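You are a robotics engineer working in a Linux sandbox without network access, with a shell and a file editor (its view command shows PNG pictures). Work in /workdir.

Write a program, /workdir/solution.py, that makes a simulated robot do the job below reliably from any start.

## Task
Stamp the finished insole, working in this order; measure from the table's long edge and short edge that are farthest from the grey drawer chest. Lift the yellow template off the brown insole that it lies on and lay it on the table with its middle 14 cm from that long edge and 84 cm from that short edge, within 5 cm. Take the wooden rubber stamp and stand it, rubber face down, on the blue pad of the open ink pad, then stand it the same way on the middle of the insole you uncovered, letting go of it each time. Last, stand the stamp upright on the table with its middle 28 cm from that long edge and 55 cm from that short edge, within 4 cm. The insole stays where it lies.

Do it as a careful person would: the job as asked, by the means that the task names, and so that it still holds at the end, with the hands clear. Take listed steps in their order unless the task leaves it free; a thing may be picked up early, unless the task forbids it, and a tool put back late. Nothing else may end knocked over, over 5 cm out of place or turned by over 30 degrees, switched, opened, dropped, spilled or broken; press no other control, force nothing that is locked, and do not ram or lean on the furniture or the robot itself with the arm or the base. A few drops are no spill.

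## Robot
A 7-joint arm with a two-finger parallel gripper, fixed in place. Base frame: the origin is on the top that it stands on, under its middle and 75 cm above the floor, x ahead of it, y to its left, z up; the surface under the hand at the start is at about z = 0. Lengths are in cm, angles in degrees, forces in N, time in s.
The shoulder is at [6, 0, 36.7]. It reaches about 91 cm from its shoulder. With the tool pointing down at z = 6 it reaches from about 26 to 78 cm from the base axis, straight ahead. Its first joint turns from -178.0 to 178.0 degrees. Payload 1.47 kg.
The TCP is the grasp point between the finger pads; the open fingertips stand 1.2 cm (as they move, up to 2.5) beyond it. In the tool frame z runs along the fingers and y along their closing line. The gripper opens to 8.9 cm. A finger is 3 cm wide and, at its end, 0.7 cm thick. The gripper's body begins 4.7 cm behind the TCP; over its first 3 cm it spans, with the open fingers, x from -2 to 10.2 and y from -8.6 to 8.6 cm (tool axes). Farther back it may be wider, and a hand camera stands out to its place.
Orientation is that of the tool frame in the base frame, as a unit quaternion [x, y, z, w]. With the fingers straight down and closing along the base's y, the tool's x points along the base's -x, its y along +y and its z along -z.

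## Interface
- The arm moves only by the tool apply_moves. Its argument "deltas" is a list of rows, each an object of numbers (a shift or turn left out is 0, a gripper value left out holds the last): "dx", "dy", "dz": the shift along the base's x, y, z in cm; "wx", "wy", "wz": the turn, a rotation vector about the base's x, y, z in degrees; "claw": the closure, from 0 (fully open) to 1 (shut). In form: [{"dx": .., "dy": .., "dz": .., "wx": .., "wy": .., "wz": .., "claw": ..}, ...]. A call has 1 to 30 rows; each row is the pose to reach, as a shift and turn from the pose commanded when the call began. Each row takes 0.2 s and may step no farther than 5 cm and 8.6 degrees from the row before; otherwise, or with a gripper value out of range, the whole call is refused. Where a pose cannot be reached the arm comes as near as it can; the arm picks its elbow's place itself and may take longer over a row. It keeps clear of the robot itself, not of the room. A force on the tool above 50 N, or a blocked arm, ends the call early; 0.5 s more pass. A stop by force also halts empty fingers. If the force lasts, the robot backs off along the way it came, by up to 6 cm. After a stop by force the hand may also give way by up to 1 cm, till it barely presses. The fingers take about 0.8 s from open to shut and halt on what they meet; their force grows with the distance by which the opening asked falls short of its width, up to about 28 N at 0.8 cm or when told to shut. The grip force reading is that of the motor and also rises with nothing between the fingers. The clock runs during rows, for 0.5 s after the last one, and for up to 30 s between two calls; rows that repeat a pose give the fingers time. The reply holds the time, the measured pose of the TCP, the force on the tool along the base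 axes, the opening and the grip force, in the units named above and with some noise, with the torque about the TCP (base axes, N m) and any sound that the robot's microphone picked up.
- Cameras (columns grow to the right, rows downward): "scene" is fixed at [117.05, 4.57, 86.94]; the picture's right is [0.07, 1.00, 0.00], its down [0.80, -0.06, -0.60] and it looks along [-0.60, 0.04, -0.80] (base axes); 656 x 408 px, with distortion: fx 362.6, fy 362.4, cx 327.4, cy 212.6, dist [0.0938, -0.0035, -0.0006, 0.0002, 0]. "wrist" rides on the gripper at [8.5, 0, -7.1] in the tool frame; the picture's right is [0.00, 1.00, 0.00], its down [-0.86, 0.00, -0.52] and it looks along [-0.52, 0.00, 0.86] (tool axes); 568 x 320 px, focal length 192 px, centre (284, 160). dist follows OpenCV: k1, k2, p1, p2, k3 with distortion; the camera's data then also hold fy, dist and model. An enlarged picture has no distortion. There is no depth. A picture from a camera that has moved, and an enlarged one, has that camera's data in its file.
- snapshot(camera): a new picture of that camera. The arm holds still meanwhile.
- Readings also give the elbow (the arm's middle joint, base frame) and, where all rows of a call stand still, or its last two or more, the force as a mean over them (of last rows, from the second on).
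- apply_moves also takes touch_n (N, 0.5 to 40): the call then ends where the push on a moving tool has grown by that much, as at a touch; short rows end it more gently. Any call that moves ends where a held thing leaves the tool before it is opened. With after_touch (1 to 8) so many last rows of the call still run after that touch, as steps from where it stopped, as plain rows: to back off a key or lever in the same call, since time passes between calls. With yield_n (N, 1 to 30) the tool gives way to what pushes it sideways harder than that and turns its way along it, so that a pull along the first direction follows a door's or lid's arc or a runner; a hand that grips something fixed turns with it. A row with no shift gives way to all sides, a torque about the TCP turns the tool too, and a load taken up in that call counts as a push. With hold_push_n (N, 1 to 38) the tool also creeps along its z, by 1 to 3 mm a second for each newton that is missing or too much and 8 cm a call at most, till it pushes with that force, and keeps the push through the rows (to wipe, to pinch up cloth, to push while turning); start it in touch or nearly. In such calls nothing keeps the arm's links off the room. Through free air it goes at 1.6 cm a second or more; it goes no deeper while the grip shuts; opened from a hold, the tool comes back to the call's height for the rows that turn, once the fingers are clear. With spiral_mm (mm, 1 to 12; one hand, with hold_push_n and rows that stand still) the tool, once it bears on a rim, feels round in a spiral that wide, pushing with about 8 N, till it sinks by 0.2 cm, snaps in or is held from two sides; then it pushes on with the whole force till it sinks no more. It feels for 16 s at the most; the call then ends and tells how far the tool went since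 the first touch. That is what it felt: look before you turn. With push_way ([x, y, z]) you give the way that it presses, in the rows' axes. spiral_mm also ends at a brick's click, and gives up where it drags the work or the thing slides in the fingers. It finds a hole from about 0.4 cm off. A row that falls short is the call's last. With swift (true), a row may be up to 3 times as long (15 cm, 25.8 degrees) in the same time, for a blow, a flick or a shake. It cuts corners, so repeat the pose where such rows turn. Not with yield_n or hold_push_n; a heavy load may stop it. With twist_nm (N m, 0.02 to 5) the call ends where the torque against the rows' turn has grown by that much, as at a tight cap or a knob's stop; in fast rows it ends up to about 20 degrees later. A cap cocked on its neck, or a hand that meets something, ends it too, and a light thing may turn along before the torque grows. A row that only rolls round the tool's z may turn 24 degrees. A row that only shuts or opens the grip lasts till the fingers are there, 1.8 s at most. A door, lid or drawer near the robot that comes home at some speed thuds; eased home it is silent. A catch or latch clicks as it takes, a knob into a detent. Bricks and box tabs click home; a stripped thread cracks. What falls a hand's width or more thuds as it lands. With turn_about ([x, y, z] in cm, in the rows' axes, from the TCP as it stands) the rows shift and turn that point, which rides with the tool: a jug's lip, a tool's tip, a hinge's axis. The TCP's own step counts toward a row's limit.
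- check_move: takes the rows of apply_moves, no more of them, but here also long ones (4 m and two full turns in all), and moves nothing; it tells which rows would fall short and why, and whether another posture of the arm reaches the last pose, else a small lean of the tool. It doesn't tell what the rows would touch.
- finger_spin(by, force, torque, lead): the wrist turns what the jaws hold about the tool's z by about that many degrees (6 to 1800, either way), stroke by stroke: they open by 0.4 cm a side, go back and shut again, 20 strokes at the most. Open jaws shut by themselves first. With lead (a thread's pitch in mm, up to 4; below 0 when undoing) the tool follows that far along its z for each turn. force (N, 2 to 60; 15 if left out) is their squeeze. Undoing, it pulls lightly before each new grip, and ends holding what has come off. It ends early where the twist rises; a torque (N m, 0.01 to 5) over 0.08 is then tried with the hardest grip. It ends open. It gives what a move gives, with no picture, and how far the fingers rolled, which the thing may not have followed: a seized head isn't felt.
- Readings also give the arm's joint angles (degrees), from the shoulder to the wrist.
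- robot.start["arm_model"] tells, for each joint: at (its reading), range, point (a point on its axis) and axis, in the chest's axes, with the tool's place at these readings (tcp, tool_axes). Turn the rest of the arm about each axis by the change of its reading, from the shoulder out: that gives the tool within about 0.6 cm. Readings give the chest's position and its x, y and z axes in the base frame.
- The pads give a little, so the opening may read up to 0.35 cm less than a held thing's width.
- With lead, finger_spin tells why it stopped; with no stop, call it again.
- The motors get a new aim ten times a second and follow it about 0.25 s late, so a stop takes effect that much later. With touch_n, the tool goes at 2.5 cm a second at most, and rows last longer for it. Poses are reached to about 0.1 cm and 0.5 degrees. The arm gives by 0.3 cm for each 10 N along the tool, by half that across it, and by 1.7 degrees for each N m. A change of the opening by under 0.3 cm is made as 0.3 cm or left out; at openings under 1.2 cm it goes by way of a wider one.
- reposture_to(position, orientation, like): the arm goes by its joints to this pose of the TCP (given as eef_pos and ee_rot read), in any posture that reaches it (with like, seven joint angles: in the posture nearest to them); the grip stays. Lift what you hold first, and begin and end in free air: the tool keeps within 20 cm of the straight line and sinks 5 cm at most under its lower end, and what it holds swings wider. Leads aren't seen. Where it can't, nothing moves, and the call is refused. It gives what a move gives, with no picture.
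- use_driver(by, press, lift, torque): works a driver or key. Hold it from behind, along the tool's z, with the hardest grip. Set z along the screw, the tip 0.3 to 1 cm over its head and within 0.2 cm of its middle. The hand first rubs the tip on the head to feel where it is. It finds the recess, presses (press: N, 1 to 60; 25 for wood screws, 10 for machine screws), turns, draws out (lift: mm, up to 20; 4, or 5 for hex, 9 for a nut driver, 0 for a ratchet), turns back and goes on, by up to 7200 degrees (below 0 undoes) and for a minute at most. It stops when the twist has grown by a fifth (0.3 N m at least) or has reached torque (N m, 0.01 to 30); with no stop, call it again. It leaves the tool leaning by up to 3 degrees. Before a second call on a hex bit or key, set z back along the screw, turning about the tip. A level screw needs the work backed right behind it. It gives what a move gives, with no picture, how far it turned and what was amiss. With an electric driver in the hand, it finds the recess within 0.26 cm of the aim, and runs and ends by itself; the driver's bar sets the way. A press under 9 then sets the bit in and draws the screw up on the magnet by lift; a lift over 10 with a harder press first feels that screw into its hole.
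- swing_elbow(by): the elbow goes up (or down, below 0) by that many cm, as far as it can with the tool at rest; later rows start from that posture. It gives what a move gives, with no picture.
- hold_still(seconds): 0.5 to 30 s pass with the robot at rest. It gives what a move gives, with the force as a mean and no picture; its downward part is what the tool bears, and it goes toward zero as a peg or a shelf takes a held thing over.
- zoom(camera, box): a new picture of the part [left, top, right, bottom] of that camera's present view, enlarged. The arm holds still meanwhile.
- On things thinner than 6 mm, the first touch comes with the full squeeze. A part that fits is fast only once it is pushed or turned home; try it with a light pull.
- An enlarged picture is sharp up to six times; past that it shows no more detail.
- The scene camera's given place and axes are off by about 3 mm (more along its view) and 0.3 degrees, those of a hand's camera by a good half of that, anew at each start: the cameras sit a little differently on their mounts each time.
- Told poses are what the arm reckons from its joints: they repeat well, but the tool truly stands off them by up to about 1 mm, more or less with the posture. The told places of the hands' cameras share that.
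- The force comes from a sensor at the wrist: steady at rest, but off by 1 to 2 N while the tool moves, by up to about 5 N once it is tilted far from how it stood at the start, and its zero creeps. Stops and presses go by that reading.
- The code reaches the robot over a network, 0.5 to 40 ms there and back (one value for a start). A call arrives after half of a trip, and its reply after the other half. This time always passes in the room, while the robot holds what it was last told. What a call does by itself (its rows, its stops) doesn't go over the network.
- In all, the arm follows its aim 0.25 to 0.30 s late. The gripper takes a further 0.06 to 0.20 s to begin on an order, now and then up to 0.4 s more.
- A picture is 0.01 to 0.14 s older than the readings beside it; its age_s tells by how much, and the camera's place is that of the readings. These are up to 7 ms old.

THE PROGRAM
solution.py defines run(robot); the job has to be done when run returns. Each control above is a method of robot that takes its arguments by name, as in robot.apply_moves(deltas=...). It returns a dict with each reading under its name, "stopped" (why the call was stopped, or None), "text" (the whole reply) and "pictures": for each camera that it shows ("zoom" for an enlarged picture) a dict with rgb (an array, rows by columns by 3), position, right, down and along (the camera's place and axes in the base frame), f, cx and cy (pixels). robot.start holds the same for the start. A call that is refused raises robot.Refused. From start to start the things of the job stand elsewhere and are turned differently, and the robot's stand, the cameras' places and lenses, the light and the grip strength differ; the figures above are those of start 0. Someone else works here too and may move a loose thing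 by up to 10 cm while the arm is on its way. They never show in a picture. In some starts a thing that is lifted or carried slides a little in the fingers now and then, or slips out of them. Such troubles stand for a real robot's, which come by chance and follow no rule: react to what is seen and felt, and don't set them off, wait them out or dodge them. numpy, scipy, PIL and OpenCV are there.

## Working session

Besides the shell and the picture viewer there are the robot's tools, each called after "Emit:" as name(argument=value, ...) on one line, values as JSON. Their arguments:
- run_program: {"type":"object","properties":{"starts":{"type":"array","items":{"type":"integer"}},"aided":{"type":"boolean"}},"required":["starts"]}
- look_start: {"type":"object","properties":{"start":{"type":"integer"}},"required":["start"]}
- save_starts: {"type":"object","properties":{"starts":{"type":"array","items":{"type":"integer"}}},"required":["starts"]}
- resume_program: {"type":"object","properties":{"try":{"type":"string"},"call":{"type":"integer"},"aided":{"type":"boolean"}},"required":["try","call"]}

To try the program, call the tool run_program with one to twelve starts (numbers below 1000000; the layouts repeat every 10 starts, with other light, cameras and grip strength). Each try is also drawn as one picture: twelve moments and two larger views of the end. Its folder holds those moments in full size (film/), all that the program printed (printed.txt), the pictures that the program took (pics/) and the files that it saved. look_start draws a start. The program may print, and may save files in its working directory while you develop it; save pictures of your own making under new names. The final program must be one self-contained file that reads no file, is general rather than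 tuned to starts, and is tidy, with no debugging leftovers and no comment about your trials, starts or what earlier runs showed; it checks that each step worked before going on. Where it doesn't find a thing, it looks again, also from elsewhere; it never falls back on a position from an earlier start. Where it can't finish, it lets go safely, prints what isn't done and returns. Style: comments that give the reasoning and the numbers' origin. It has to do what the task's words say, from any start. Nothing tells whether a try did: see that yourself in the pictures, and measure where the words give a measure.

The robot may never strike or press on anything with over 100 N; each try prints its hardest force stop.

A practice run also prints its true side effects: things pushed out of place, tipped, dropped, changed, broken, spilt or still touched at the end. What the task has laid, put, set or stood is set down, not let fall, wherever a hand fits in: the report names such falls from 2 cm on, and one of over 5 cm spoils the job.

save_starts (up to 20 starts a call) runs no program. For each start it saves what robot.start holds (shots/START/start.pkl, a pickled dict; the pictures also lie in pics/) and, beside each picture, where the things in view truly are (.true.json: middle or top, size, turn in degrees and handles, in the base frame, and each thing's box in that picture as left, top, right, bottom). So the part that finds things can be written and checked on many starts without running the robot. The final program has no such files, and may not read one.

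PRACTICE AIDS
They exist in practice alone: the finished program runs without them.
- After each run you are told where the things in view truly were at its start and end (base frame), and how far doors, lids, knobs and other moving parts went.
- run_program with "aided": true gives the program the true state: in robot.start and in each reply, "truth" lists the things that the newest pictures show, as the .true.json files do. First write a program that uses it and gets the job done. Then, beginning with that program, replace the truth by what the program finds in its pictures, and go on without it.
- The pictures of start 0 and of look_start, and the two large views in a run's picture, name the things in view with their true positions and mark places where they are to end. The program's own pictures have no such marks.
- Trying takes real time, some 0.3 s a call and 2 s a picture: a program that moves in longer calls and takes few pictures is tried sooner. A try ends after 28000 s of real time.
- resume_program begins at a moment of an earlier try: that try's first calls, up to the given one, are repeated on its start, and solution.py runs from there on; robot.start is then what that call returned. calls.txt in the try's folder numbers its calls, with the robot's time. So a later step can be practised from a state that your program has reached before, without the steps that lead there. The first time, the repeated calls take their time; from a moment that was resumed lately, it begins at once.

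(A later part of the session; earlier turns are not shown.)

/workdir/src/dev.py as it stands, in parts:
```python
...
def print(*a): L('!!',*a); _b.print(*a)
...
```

Emit:
run_program(starts=[54,55,56,57,58,59,60,61,62,63])

```text
start 54: the program ran to its end; ended at 205 s after 170 calls; force stops 0; side effects: none; picture: runs/028_start54/film.png
truly, at the start (base frame, cm): right marking template middle [42.6, 23.8, 1.0], turned -72.0 degrees; table front strip top [20.0, 21.5, 0.0], turned 180.0 degrees; rubber stamp middle [77.1, 7.7, 3.9], turned 1.0 degrees; ink pad top [45.8, -3.1, 1.4], turned -96.0 degrees; right insole middle [48.1, 19.0, 0.6], turned -90.0 degrees; table marking spot top [73.0, 10.0, 0.0], turned 180.0 degrees; marked left insole middle [29.7, -3.9, 6.8], turned 87.0 degrees; marked left insole middle [29.4, -4.5, 7.4], turned 86.0 degrees; marked left insole middle [30.4, -3.2, 5.5], turned 91.0 degrees; marked left insole middle [29.9, -4.5, 6.2], turned 87.0 degrees; marked left insole middle [30.9, -4.1, 4.3], turned 91.0 degrees; marked left insole middle [30.7, -4.6, 4.9], turned 90.0 degrees; marked left insole middle [31.3, -5.0, 3.7], turned 93.0 degrees; marked left insole middle [32.4, -3.4, 1.8], turned 92.0 degrees; marked left insole middle [31.7, -4.9, 2.5], turned 91.0 degrees; marked left insole middle [31.9, -5.5, 3.1], turned 93.0 degrees
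truly, at the end (base frame, cm): right marking template middle [30.6, 21.5, 0.5], turned -58.0 degrees; table front strip top [20.0, 21.5, 0.0], turned 180.0 degrees; rubber stamp middle [59.7, 5.9, 3.9], turned 97.0 degrees; ink pad top [45.8, -3.0, 1.4], turned -96.0 degrees; right insole middle [48.1, 19.0, 0.6], turned -90.0 degrees; table marking spot top [73.0, 10.0, 0.0], turned 180.0 degrees; wedge insole middle [72.7, -16.6, 13.6], turned 156.0 degrees; wedge insole middle [73.3, -15.8, 12.9], turned 158.0 degrees; wedge insole middle [73.9, -15.3, 12.1], turned 160.0 degrees; wedge insole middle [74.4, -14.3, 11.4], turned 163.0 degrees; wedge insole middle [75.0, -12.4, 9.9], turned 165.0 degrees; wedge insole middle [75.3, -10.9, 9.2], turned 167.0 degrees; wedge insole middle [75.1, -13.6, 10.7], turned 162.0 degrees; wedge insole middle [75.9, -10.0, 8.5], turned 167.0 degrees; wedge insole middle [75.6, -10.2, 7.8], turned 170.0 degrees; wedge insole middle [76.4, -9.4, 7.0], turned 169.0 degrees
The stamp slid in the fingers.
The insole is stamped, and the template and the stamp are in their places.

start 55: the program ran to its end; ended at 200 s after 161 calls; force stops 0; side effects: none; picture: runs/028_start55/film.png
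truly, at the start (base frame, cm): right marking template middle [42.6, 23.8, 1.0], turned -72.0 degrees; table front strip top [20.0, 21.5, 0.0], turned 180.0 degrees; rubber stamp middle [74.2, 5.3, 3.9], turned -77.0 degrees; ink pad top [47.1, -0.5, 1.4], turned 173.0 degrees; right insole middle [48.1, 19.0, 0.6], turned -90.0 degrees; table marking spot top [73.0, 10.0, 0.0], turned 180.0 degrees; ink pad middle [46.7, -4.1, 0.8], turned 173.0 degrees; paper slip middle [64.0, -7.5, 0.1], its own corners [[66.5, -3.8, 0.0], [61.5, -3.8, 0.0], [61.5, -11.2, 0.0], [66.5, -11.2, 0.0]], 100% lying open; marked left insole middle [29.4, -4.5, 7.4], turned 86.0 degrees; marked left insole middle [29.7, -3.9, 6.8], turned 87.0 degrees; marked left insole middle [30.4, -3.2, 5.5], turned 91.0 degrees; marked left insole middle [30.9, -4.1, 4.3], turned 91.0 degrees; marked left insole middle [31.9, -5.5, 3.1], turned 93.0 degrees; marked left insole middle [31.3, -5.0, 3.7], turned 93.0 degrees; marked left insole middle [32.4, -3.4, 1.8], turned 92.0 degrees; marked left insole middle [31.7, -4.9, 2.5], turned 91.0 degrees
truly, at the end (base frame, cm): right marking template middle [30.7, 20.6, 0.5], turned -53.0 degrees; table front strip top [20.0, 21.5, 0.0], turned 180.0 degrees; rubber stamp middle [59.7, 6.4, 3.9], turned 99.0 degrees; ink pad top [47.2, -0.5, 1.4], turned 173.0 degrees; right insole middle [48.1, 19.0, 0.6], turned -90.0 degrees; table marking spot top [73.0, 10.0, 0.0], turned 180.0 degrees; wedge insole middle [72.7, -16.6, 13.6], turned 156.0 degrees; wedge insole middle [73.3, -15.8, 12.9], turned 158.0 degrees; wedge insole middle [73.9, -15.3, 12.1], turned 160.0 degrees; wedge insole middle [74.4, -14.3, 11.4], turned 163.0 degrees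; wedge insole middle [75.0, -12.4, 9.9], turned 165.0 degrees; wedge insole middle [75.3, -10.9, 9.2], turned 167.0 degrees; wedge insole middle [75.1, -13.6, 10.7], turned 162.0 degrees; wedge insole middle [75.9, -10.0, 8.5], turned 167.0 degrees; wedge insole middle [75.6, -10.2, 7.8], turned 170.0 degrees; wedge insole middle [76.4, -9.4, 7.0], turned 169.0 degrees
The insole is stamped, and the template and the stamp are in their places.

start 56: the program ran to its end; ended at 194 s after 166 calls; force stops 0; side effects: none; picture: runs/028_start56/film.png
truly, at the start (base frame, cm): right marking template middle [42.5, 23.8, 1.0], turned -72.0 degrees; table front strip top [20.0, 21.5, 0.0], turned -180.0 degrees; rubber stamp middle [78.2, 14.1, 3.9], turned 49.0 degrees; ink pad top [49.0, -0.4, 1.4], turned -180.0 degrees; right insole middle [48.1, 19.0, 0.6], turned -90.0 degrees; table marking spot top [73.0, 10.0, 0.0], turned -180.0 degrees; ink pad middle [49.0, -4.0, 0.8], turned -180.0 degrees; pen middle [65.8, 27.6, 0.5], turned -153.0 degrees; marked left insole middle [30.4, -3.2, 5.5], turned 91.0 degrees; marked left insole middle [29.7, -3.9, 6.8], turned 87.0 degrees; marked left insole middle [29.4, -4.5, 7.4], turned 86.0 degrees; marked left insole middle [29.9, -4.5, 6.2], turned 87.0 degrees; marked left insole middle [30.9, -4.1, 4.3], turned 91.0 degrees; marked left insole middle [30.7, -4.6, 4.9], turned 90.0 degrees; paper slip middle [64.0, -7.5, 0.1], its own corners [[66.5, -3.8, 0.0], [61.5, -3.8, 0.0], [61.5, -11.2, 0.0], [66.5, -11.2, 0.0]], 100% lying open; marked left insole middle [32.4, -3.4, 1.8], turned 92.0 degrees
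truly, at the end (base frame, cm): right marking template middle [30.7, 21.7, 0.5], turned -63.0 degrees; table front strip top [20.0, 21.5, 0.0], turned -180.0 degrees; rubber stamp middle [59.9, 6.8, 3.9], turned 82.0 degrees; ink pad top [49.1, -0.4, 1.4], turned 180.0 degrees; right insole middle [48.1, 19.0, 0.6], turned -90.0 degrees; table marking spot top [73.0, 10.0, 0.0], turned -180.0 degrees; wedge insole middle [72.8, -16.6, 13.6], turned 157.0 degrees; wedge insole middle [73.4, -15.8, 12.9], turned 158.0 degrees; wedge insole middle [74.0, -15.3, 12.1], turned 160.0 degrees; wedge insole middle [74.5, -14.3, 11.4], turned 163.0 degrees; wedge insole middle [75.0, -12.4, 9.9], turned 165.0 degrees; wedge insole middle [75.3, -10.9, 9.2], turned 167.0 degrees; wedge insole middle [75.2, -13.6, 10.7], turned 162.0 degrees; wedge insole middle [75.9, -10.0, 8.5], turned 167.0 degrees; wedge insole middle [75.6, -10.2, 7.8], turned 170.0 degrees; wedge insole middle [76.4, -9.4, 7.0], turned 169.0 degrees
The insole is stamped, and the template and the stamp are in their places.

start 57: the program ran to its end; ended at 218 s after 180 calls; force stops 0; side effects: none; picture: runs/028_start57/film.png
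truly, at the start (base frame, cm): right marking template middle [42.6, 23.8, 1.0], turned -72.0 degrees; table front strip top [20.0, 21.5, 0.0], turned 180.0 degrees; rubber stamp middle [76.6, 14.4, 3.9], turned 90.0 degrees; ink pad top [49.0, -0.4, 1.4], turned 180.0 degrees; right insole middle [48.1, 19.0, 0.6], turned -90.0 degrees; table marking spot top [73.0, 10.0, 0.0], turned 180.0 degrees; pen middle [65.8, 27.6, 0.5], turned -153.0 degrees; ink pad middle [49.0, -4.0, 0.8], turned 180.0 degrees; marked left insole middle [30.4, -3.2, 5.5], turned 91.0 degrees; marked left insole middle [29.7, -3.9, 6.8], turned 87.0 degrees; marked left insole middle [29.4, -4.5, 7.4], turned 86.0 degrees; marked left insole middle [29.9, -4.5, 6.2], turned 87.0 degrees; marked left insole middle [30.9, -4.1, 4.3], turned 91.0 degrees; marked left insole middle [30.7, -4.6, 4.9], turned 90.0 degrees; marked left insole middle [32.4, -3.4, 1.8], turned 92.0 degrees; marked left insole middle [31.3, -5.0, 3.7], turned 93.0 degrees
truly, at the end (base frame, cm): right marking template middle [30.6, 20.5, 0.5], turned -53.0 degrees; table front strip top [20.0, 21.5, 0.0], turned 180.0 degrees; rubber stamp middle [59.7, 6.6, 3.9], turned 94.0 degrees; ink pad top [49.0, -0.4, 1.4], turned 180.0 degrees; right insole middle [47.9, 19.1, 0.6], turned -88.0 degrees; table marking spot top [73.0, 10.0, 0.0], turned 180.0 degrees; wedge insole middle [72.7, -16.6, 13.6], turned 156.0 degrees; wedge insole middle [73.3, -15.8, 12.9], turned 158.0 degrees; wedge insole middle [73.9, -15.3, 12.1], turned 160.0 degrees; wedge insole middle [74.4, -14.3, 11.4], turned 163.0 degrees; wedge insole middle [75.0, -12.4, 9.9], turned 165.0 degrees; wedge insole middle [75.3, -10.9,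 9.2], turned 167.0 degrees; wedge insole middle [75.1, -13.6, 10.7], turned 162.0 degrees; wedge insole middle [75.9, -10.0, 8.5], turned 167.0 degrees; wedge insole middle [75.6, -10.2, 7.8], turned 170.0 degrees; wedge insole middle [76.4, -9.4, 7.0], turned 169.0 degrees
The template slipped out of the fingers.
The insole is stamped, and the template and the stamp are in their places.

start 58: the program ran to its end; ended at 256 s after 213 calls; force stops 0; side effects: none; picture: runs/028_start58/film.png
truly, at the start (base frame, cm): right marking template middle [42.6, 23.8, 1.0], turned -72.0 degrees; table front strip top [20.0, 21.5, 0.0], turned 180.0 degrees; rubber stamp middle [77.1, 21.3, 3.9], turned 53.0 degrees; ink pad top [47.8, -7.3, 1.4], turned 9.0 degrees; right insole middle [48.1, 19.0, 0.6], turned -90.0 degrees; table marking spot top [73.0, 10.0, 0.0], turned 180.0 degrees; marked left insole middle [30.4, -3.2, 5.5], turned 91.0 degrees; marked left insole middle [29.7, -3.9, 6.8], turned 87.0 degrees; marked left insole middle [29.4, -4.5, 7.4], turned 86.0 degrees; marked left insole middle [29.9, -4.5, 6.2], turned 87.0 degrees; pen middle [65.8, 27.6, 0.5], turned -153.0 degrees; marked left insole middle [30.9, -4.1, 4.3], turned 91.0 degrees; marked left insole middle [30.7, -4.6, 4.9], turned 90.0 degrees
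truly, at the end (base frame, cm): right marking template middle [31.1, 21.9, 0.5], turned -63.0 degrees; table front strip top [20.0, 21.5, 0.0], turned 180.0 degrees; rubber stamp middle [59.8, 6.7, 3.9], turned 98.0 degrees; ink pad top [47.9, -7.3, 1.4], turned 9.0 degrees; right insole middle [48.1, 19.0, 0.6], turned -90.0 degrees; table marking spot top [73.0, 10.0, 0.0], turned 180.0 degrees; wedge insole middle [72.7, -16.6, 13.6], turned 156.0 degrees; wedge insole middle [73.3, -15.8, 12.9], turned 158.0 degrees; wedge insole middle [73.9, -15.3, 12.1], turned 160.0 degrees; wedge insole middle [74.4, -14.3, 11.4], turned 163.0 degrees; wedge insole middle [75.0, -12.4, 9.9], turned 165.0 degrees; wedge insole middle [75.3, -10.9, 9.2], turned 167.0 degrees; wedge insole middle [75.1, -13.6, 10.7], turned 162.0 degrees; wedge insole middle [75.9, -10.0, 8.5], turned 167.0 degrees; wedge insole middle [75.6, -10.2, 7.8], turned 170.0 degrees; wedge insole middle [76.4, -9.4, 7.0], turned 169.0 degrees
The stamp slid in the fingers.
The stamp slid in the fingers.
The stamp slid in the fingers.
The insole is stamped, and the template and the stamp are in their places.

start 59: the program ran to its end; ended at 205 s after 167 calls; force stops 0; side effects: none; picture: runs/028_start59/film.png
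truly, at the start (base frame, cm): right marking template middle [42.6, 23.8, 1.0], turned -72.0 degrees; table front strip top [20.0, 21.5, 0.0], turned 180.0 degrees; rubber stamp middle [75.4, 17.0, 3.9], turned -51.0 degrees; ink pad top [49.0, -0.4, 1.4], turned 180.0 degrees; right insole middle [48.1, 19.0, 0.6], turned -90.0 degrees; table marking spot top [73.0, 10.0, 0.0], turned 180.0 degrees; marked left insole middle [29.4, -4.5, 7.4], turned 86.0 degrees; marked left insole middle [29.7, -3.9, 6.8], turned 87.0 degrees; marked left insole middle [30.4, -3.2, 5.5], turned 91.0 degrees; marked left insole middle [29.9, -4.5, 6.2], turned 87.0 degrees; marked left insole middle [30.7, -4.6, 4.9], turned 90.0 degrees; marked left insole middle [30.9, -4.1, 4.3], turned 91.0 degrees; ink pad middle [49.0, -4.0, 0.8], turned 180.0 degrees; marked left insole middle [31.3, -5.0, 3.7], turned 93.0 degrees; marked left insole middle [32.4, -3.4, 1.8], turned 92.0 degrees; marked left insole middle [31.9, -5.5, 3.1], turned 93.0 degrees
truly, at the end (base frame, cm): right marking template middle [30.9, 21.5, 0.5], turned -58.0 degrees; table front strip top [20.0, 21.5, 0.0], turned 180.0 degrees; rubber stamp middle [59.7, 6.6, 3.9], turned 97.0 degrees; ink pad top [49.1, -0.4, 1.4], turned 180.0 degrees; right insole middle [48.1, 19.0, 0.6], turned -90.0 degrees; table marking spot top [73.0, 10.0, 0.0], turned 180.0 degrees; wedge insole middle [72.7, -16.6, 13.6], turned 156.0 degrees; wedge insole middle [73.3, -15.8, 12.9], turned 158.0 degrees; wedge insole middle [73.9, -15.3, 12.1], turned 160.0 degrees; wedge insole middle [74.4, -14.3, 11.4], turned 163.0 degrees; wedge insole middle [75.0, -12.4, 9.9], turned 165.0 degrees; wedge insole middle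 [75.3, -10.9, 9.2], turned 167.0 degrees; wedge insole middle [75.1, -13.6, 10.7], turned 162.0 degrees; wedge insole middle [75.9, -10.0, 8.5], turned 167.0 degrees; wedge insole middle [75.6, -10.2, 7.8], turned 170.0 degrees; wedge insole middle [76.4, -9.4, 7.0], turned 169.0 degrees
The insole is stamped, and the template and the stamp are in their places.

start 60: the program ran to its end; ended at 215 s after 169 calls; force stops 0; side effects: none; picture: runs/028_start60/film.png
truly, at the start (base frame, cm): right marking template middle [42.6, 23.8, 1.0], turned -72.0 degrees; table front strip top [20.0, 21.5, 0.0], turned 180.0 degrees; rubber stamp middle [70.4, 17.8, 3.9], turned -56.0 degrees; ink pad top [56.6, -5.4, 1.4], turned 82.0 degrees; right insole middle [48.1, 19.0, 0.6], turned -90.0 degrees; table marking spot top [73.0, 10.0, 0.0], turned 180.0 degrees; pen middle [65.8, 27.6, 0.5], turned -153.0 degrees; marked left insole middle [30.4, -3.2, 5.5], turned 91.0 degrees; marked left insole middle [29.7, -3.9, 6.8], turned 87.0 degrees; marked left insole middle [29.4, -4.5, 7.4], turned 86.0 degrees; marked left insole middle [29.9, -4.5, 6.2], turned 87.0 degrees; marked left insole middle [30.9, -4.1, 4.3], turned 91.0 degrees; marked left insole middle [30.7, -4.6, 4.9], turned 90.0 degrees; marked left insole middle [32.4, -3.4, 1.8], turned 92.0 degrees; marked left insole middle [31.3, -5.0, 3.7], turned 93.0 degrees; marked left insole middle [31.9, -5.5, 3.1], turned 93.0 degrees
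truly, at the end (base frame, cm): right marking template middle [30.9, 21.8, 0.5], turned -58.0 degrees; table front strip top [20.0, 21.5, 0.0], turned 180.0 degrees; rubber stamp middle [59.7, 6.7, 3.9], turned 101.0 degrees; ink pad top [56.7, -5.4, 1.4], turned 82.0 degrees; right insole middle [48.1, 19.0, 0.6], turned -90.0 degrees; table marking spot top [73.0, 10.0, 0.0], turned 180.0 degrees; wedge insole middle [72.7, -16.6, 13.6], turned 156.0 degrees; wedge insole middle [73.3, -15.8, 12.9], turned 158.0 degrees; wedge insole middle [73.9, -15.3, 12.1], turned 160.0 degrees; wedge insole middle [74.4, -14.3, 11.4], turned 163.0 degrees; wedge insole middle [75.0, -12.4, 9.9], turned 165.0 degrees; wedge insole middle [75.3, -10.9, 9.2], turned 167.0 degrees; wedge insole middle [75.1, -13.6, 10.7], turned 162.0 degrees; wedge insole middle [75.9, -10.0, 8.5], turned 167.0 degrees; wedge insole middle [75.6, -10.2, 7.8], turned 170.0 degrees; wedge insole middle [76.4, -9.4, 7.0], turned 169.0 degrees
The insole is stamped, and the template and the stamp are in their places.

start 61: the program ran to its end; ended at 191 s after 160 calls; force stops 0; side effects: none; picture: runs/028_start61/film.png
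truly, at the start (base frame, cm): right marking template middle [42.6, 23.8, 1.0], turned -72.0 degrees; table front strip top [20.0, 21.5, 0.0], turned 180.0 degrees; rubber stamp middle [69.7, 9.1, 3.9], turned -24.0 degrees; ink pad top [49.0, -0.4, 1.4], turned 180.0 degrees; right insole middle [48.1, 19.0, 0.6], turned -90.0 degrees; table marking spot top [73.0, 10.0, 0.0], turned 180.0 degrees; pen middle [65.8, 27.6, 0.5], turned -153.0 degrees; marked left insole middle [30.4, -3.2, 5.5], turned 91.0 degrees; marked left insole middle [29.7, -3.9, 6.8], turned 87.0 degrees; marked left insole middle [29.4, -4.5, 7.4], turned 86.0 degrees; marked left insole middle [29.9, -4.5, 6.2], turned 87.0 degrees; ink pad middle [49.0, -4.0, 0.8], turned 180.0 degrees; marked left insole middle [30.9, -4.1, 4.3], turned 91.0 degrees; marked left insole middle [30.7, -4.6, 4.9], turned 90.0 degrees; marked left insole middle [32.4, -3.4, 1.8], turned 92.0 degrees
truly, at the end (base frame, cm): right marking template middle [31.1, 21.8, 0.5], turned -68.0 degrees; table front strip top [20.0, 21.5, 0.0], turned 180.0 degrees; rubber stamp middle [59.5, 6.5, 3.9], turned -88.0 degrees; ink pad top [49.2, -0.4, 1.4], turned 180.0 degrees; right insole middle [48.1, 19.0, 0.6], turned -90.0 degrees; table marking spot top [73.0, 10.0, 0.0], turned 180.0 degrees; wedge insole middle [72.7, -16.6, 13.6], turned 156.0 degrees; wedge insole middle [73.3, -15.8, 12.9], turned 158.0 degrees; wedge insole middle [73.9, -15.3, 12.1], turned 160.0 degrees; wedge insole middle [74.4, -14.3, 11.4], turned 163.0 degrees; wedge insole middle [75.0, -12.4, 9.9], turned 165.0 degrees; wedge insole middle [75.3, -10.9, 9.2], turned 167.0 degrees; wedge insole middle [75.1, -13.6, 10.7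], turned 162.0 degrees; wedge insole middle [75.9, -10.0, 8.5], turned 167.0 degrees; wedge insole middle [75.6, -10.2, 7.8], turned 170.0 degrees; wedge insole middle [76.4, -9.4, 7.0], turned 169.0 degrees
The insole is stamped, and the template and the stamp are in their places.

start 62: the program ran to its end; ended at 194 s after 163 calls; force stops 0; side effects: none; picture: runs/028_start62/film.png
truly, at the start (base frame, cm): right marking template middle [42.6, 23.8, 1.0], turned -72.0 degrees; table front strip top [20.0, 21.5, 0.0], turned 180.0 degrees; rubber stamp middle [73.6, 8.9, 3.9], turned 12.0 degrees; ink pad top [49.0, -0.4, 1.4], turned 180.0 degrees; right insole middle [48.1, 19.0, 0.6], turned -90.0 degrees; table marking spot top [73.0, 10.0, 0.0], turned 180.0 degrees; ink pad middle [49.0, -4.0, 0.8], turned 180.0 degrees; marked left insole middle [29.7, -3.9, 6.8], turned 87.0 degrees; marked left insole middle [29.4, -4.5, 7.4], turned 86.0 degrees; marked left insole middle [30.4, -3.2, 5.5], turned 91.0 degrees; marked left insole middle [30.7, -4.6, 4.9], turned 90.0 degrees; marked left insole middle [30.9, -4.1, 4.3], turned 91.0 degrees; marked left insole middle [31.3, -5.0, 3.7], turned 93.0 degrees; marked left insole middle [32.4, -3.4, 1.8], turned 92.0 degrees; marked left insole middle [31.9, -5.5, 3.1], turned 93.0 degrees; marked left insole middle [31.7, -4.9, 2.5], turned 91.0 degrees
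truly, at the end (base frame, cm): right marking template middle [30.8, 20.7, 0.5], turned -53.0 degrees; table front strip top [20.0, 21.5, 0.0], turned 180.0 degrees; rubber stamp middle [59.5, 6.8, 3.9], turned -100.0 degrees; ink pad top [49.1, -0.4, 1.4], turned 180.0 degrees; right insole middle [48.1, 19.0, 0.6], turned -90.0 degrees; table marking spot top [73.0, 10.0, 0.0], turned 180.0 degrees; wedge insole middle [72.7, -16.6, 13.6], turned 156.0 degrees; wedge insole middle [73.3, -15.8, 12.9], turned 158.0 degrees; wedge insole middle [73.9, -15.3, 12.1], turned 160.0 degrees; wedge insole middle [74.4, -14.3, 11.4], turned 163.0 degrees; wedge insole middle [75.0, -12.4, 9.9], turned 165.0 degrees; wedge insole middle [75.3, -10.9, 9.2], turned 167.0 degrees; wedge insole middle [75.1, -13.6, 10.7], turned 162.0 degrees; wedge insole middle [75.9, -10.0, 8.5], turned 167.0 degrees; wedge insole middle [75.6, -10.2, 7.8], turned 170.0 degrees; wedge insole middle [76.4, -9.4, 7.0], turned 169.0 degrees
The insole is stamped, and the template and the stamp are in their places.

start 63: the program ran to its end; ended at 206 s after 171 calls; force stops 0; side effects: none; picture: runs/028_start63/film.png
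truly, at the start (base frame, cm): right marking template middle [42.5, 23.8, 1.0], turned -72.0 degrees; table front strip top [20.0, 21.5, 0.0], turned -180.0 degrees; rubber stamp middle [79.7, 19.1, 3.9], turned 31.0 degrees; ink pad top [49.0, -0.4, 1.4], turned -180.0 degrees; right insole middle [48.1, 19.0, 0.6], turned -90.0 degrees; table marking spot top [73.0, 10.0, 0.0], turned -180.0 degrees; marked left insole middle [29.4, -4.5, 7.4], turned 86.0 degrees; marked left insole middle [29.7, -3.9, 6.8], turned 87.0 degrees; marked left insole middle [30.4, -3.2, 5.5], turned 91.0 degrees; marked left insole middle [29.9, -4.5, 6.2], turned 87.0 degrees; marked left insole middle [30.7, -4.6, 4.9], turned 90.0 degrees; marked left insole middle [30.9, -4.1, 4.3], turned 91.0 degrees; marked left insole middle [31.3, -5.0, 3.7], turned 93.0 degrees; marked left insole middle [31.9, -5.5, 3.1], turned 93.0 degrees; marked left insole middle [32.4, -3.4, 1.8], turned 92.0 degrees; marked left insole middle [31.7, -4.9, 2.5], turned 91.0 degrees
truly, at the end (base frame, cm): right marking template middle [31.3, 21.8, 0.5], turned -62.0 degrees; table front strip top [20.0, 21.5, 0.0], turned -180.0 degrees; rubber stamp middle [60.2, 6.7, 3.9], turned -80.0 degrees; ink pad top [49.2, -0.3, 1.4], turned 180.0 degrees; right insole middle [48.1, 19.0, 0.6], turned -90.0 degrees; table marking spot top [73.0, 10.0, 0.0], turned -180.0 degrees; wedge insole middle [72.8, -16.6, 13.6], turned 157.0 degrees; wedge insole middle [73.4, -15.8, 12.9], turned 158.0 degrees; wedge insole middle [74.0, -15.3, 12.1], turned 160.0 degrees; wedge insole middle [74.5, -14.3, 11.4], turned 163.0 degrees; wedge insole middle [75.0, -12.4, 9.9], turned 165.0 degrees; wedge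 insole middle [75.3, -10.9, 9.2], turned 167.0 degrees; wedge insole middle [75.2, -13.6, 10.7], turned 162.0 degrees; wedge insole middle [75.9, -10.0, 8.5], turned 167.0 degrees; wedge insole middle [75.6, -10.2, 7.8], turned 170.0 degrees; wedge insole middle [76.4, -9.4, 7.0], turned 169.0 degrees
The insole is stamped, and the template and the stamp are in their places.
```

```bash
cd /workdir && python3 vf.py runs/028_* && cmp solution.py runs/028_start63/solution.py && echo "solution.py is the tested file" && python3 - <<'E'
import numpy as np
T=[(30.6,21.5),(30.7,20.6),(30.7,21.7),(30.6,20.5),(31.1,21.9),(30.9,21.5),(30.9,21.8),(31.1,21.8),(30.8,20.7),(31.3,21.8)]
S=[(59.7,5.9),(59.7,6.4),(59.9,6.8),(59.7,6.6),(59.8,6.7),(59.7,6.6),(59.7,6.7),(59.5,6.5),(59.5,6.8),(60.2,6.7)]
print(np.linalg.norm(np.array(T)-(31,21),axis=1).max(),np.linalg.norm(np.array(S)-(60,7),axis=1).max())
E
```

```text
solution.py is the tested file
0.9055385138137404 1.140175425099137
```

View /workdir/view/vf.png

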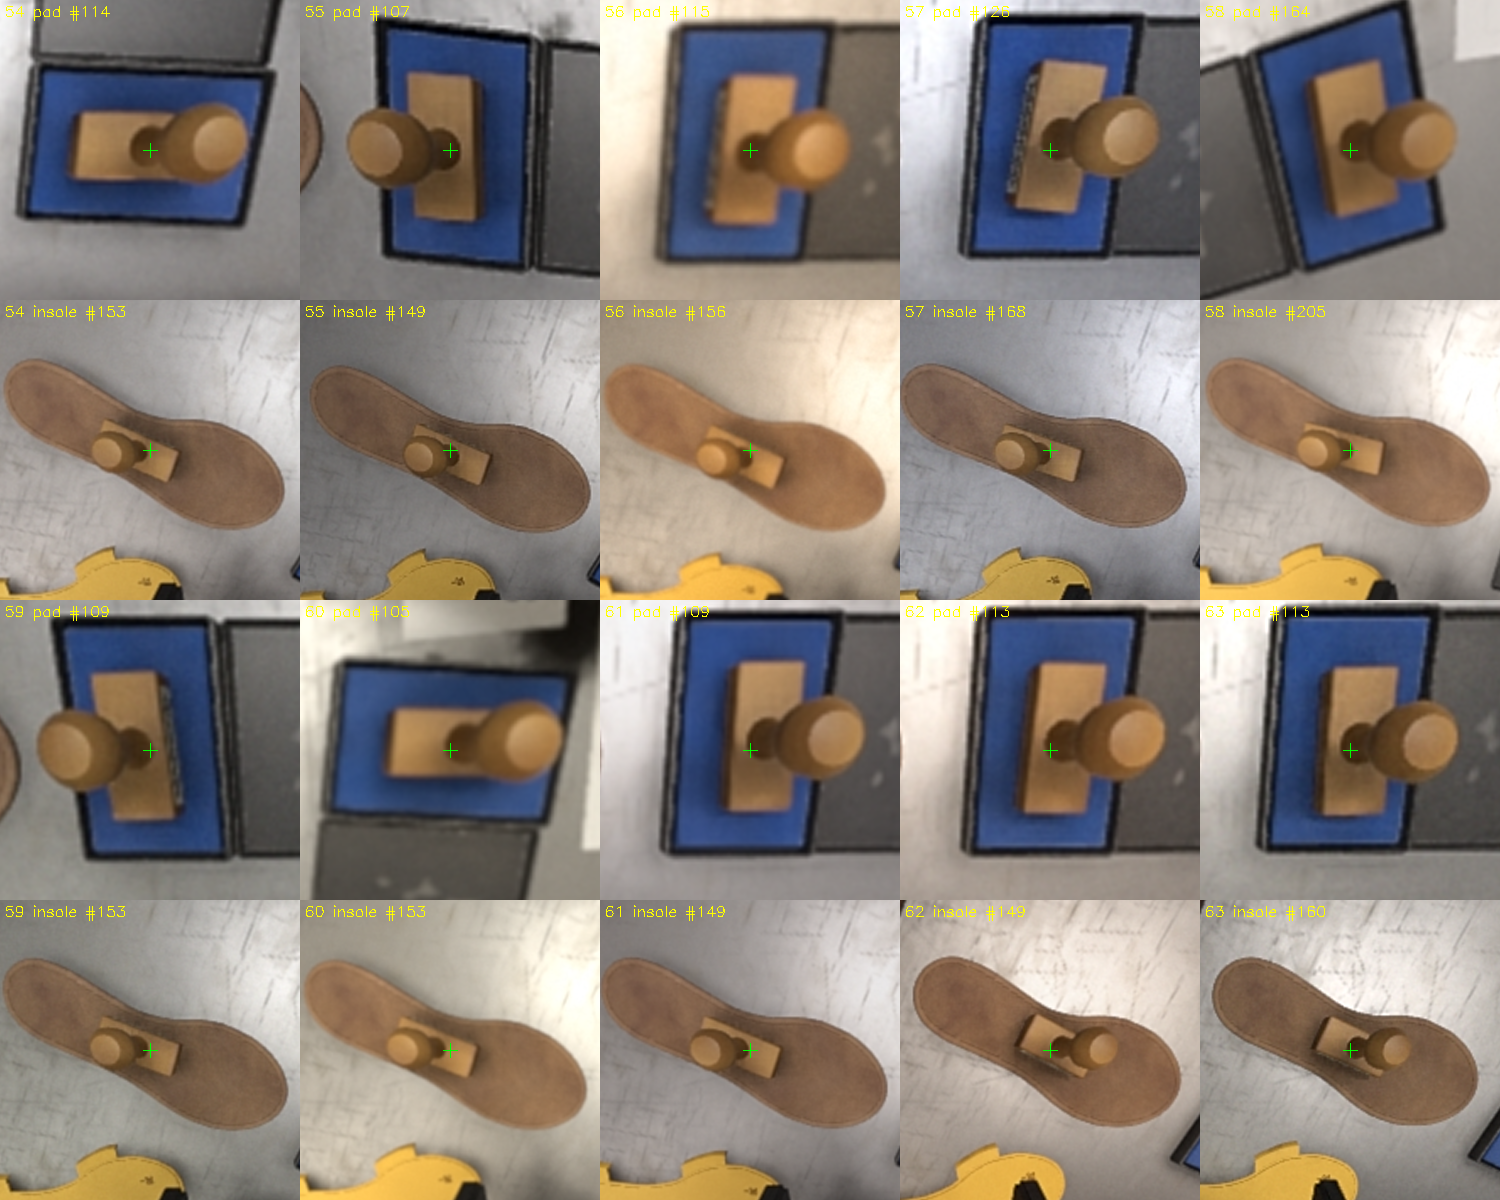

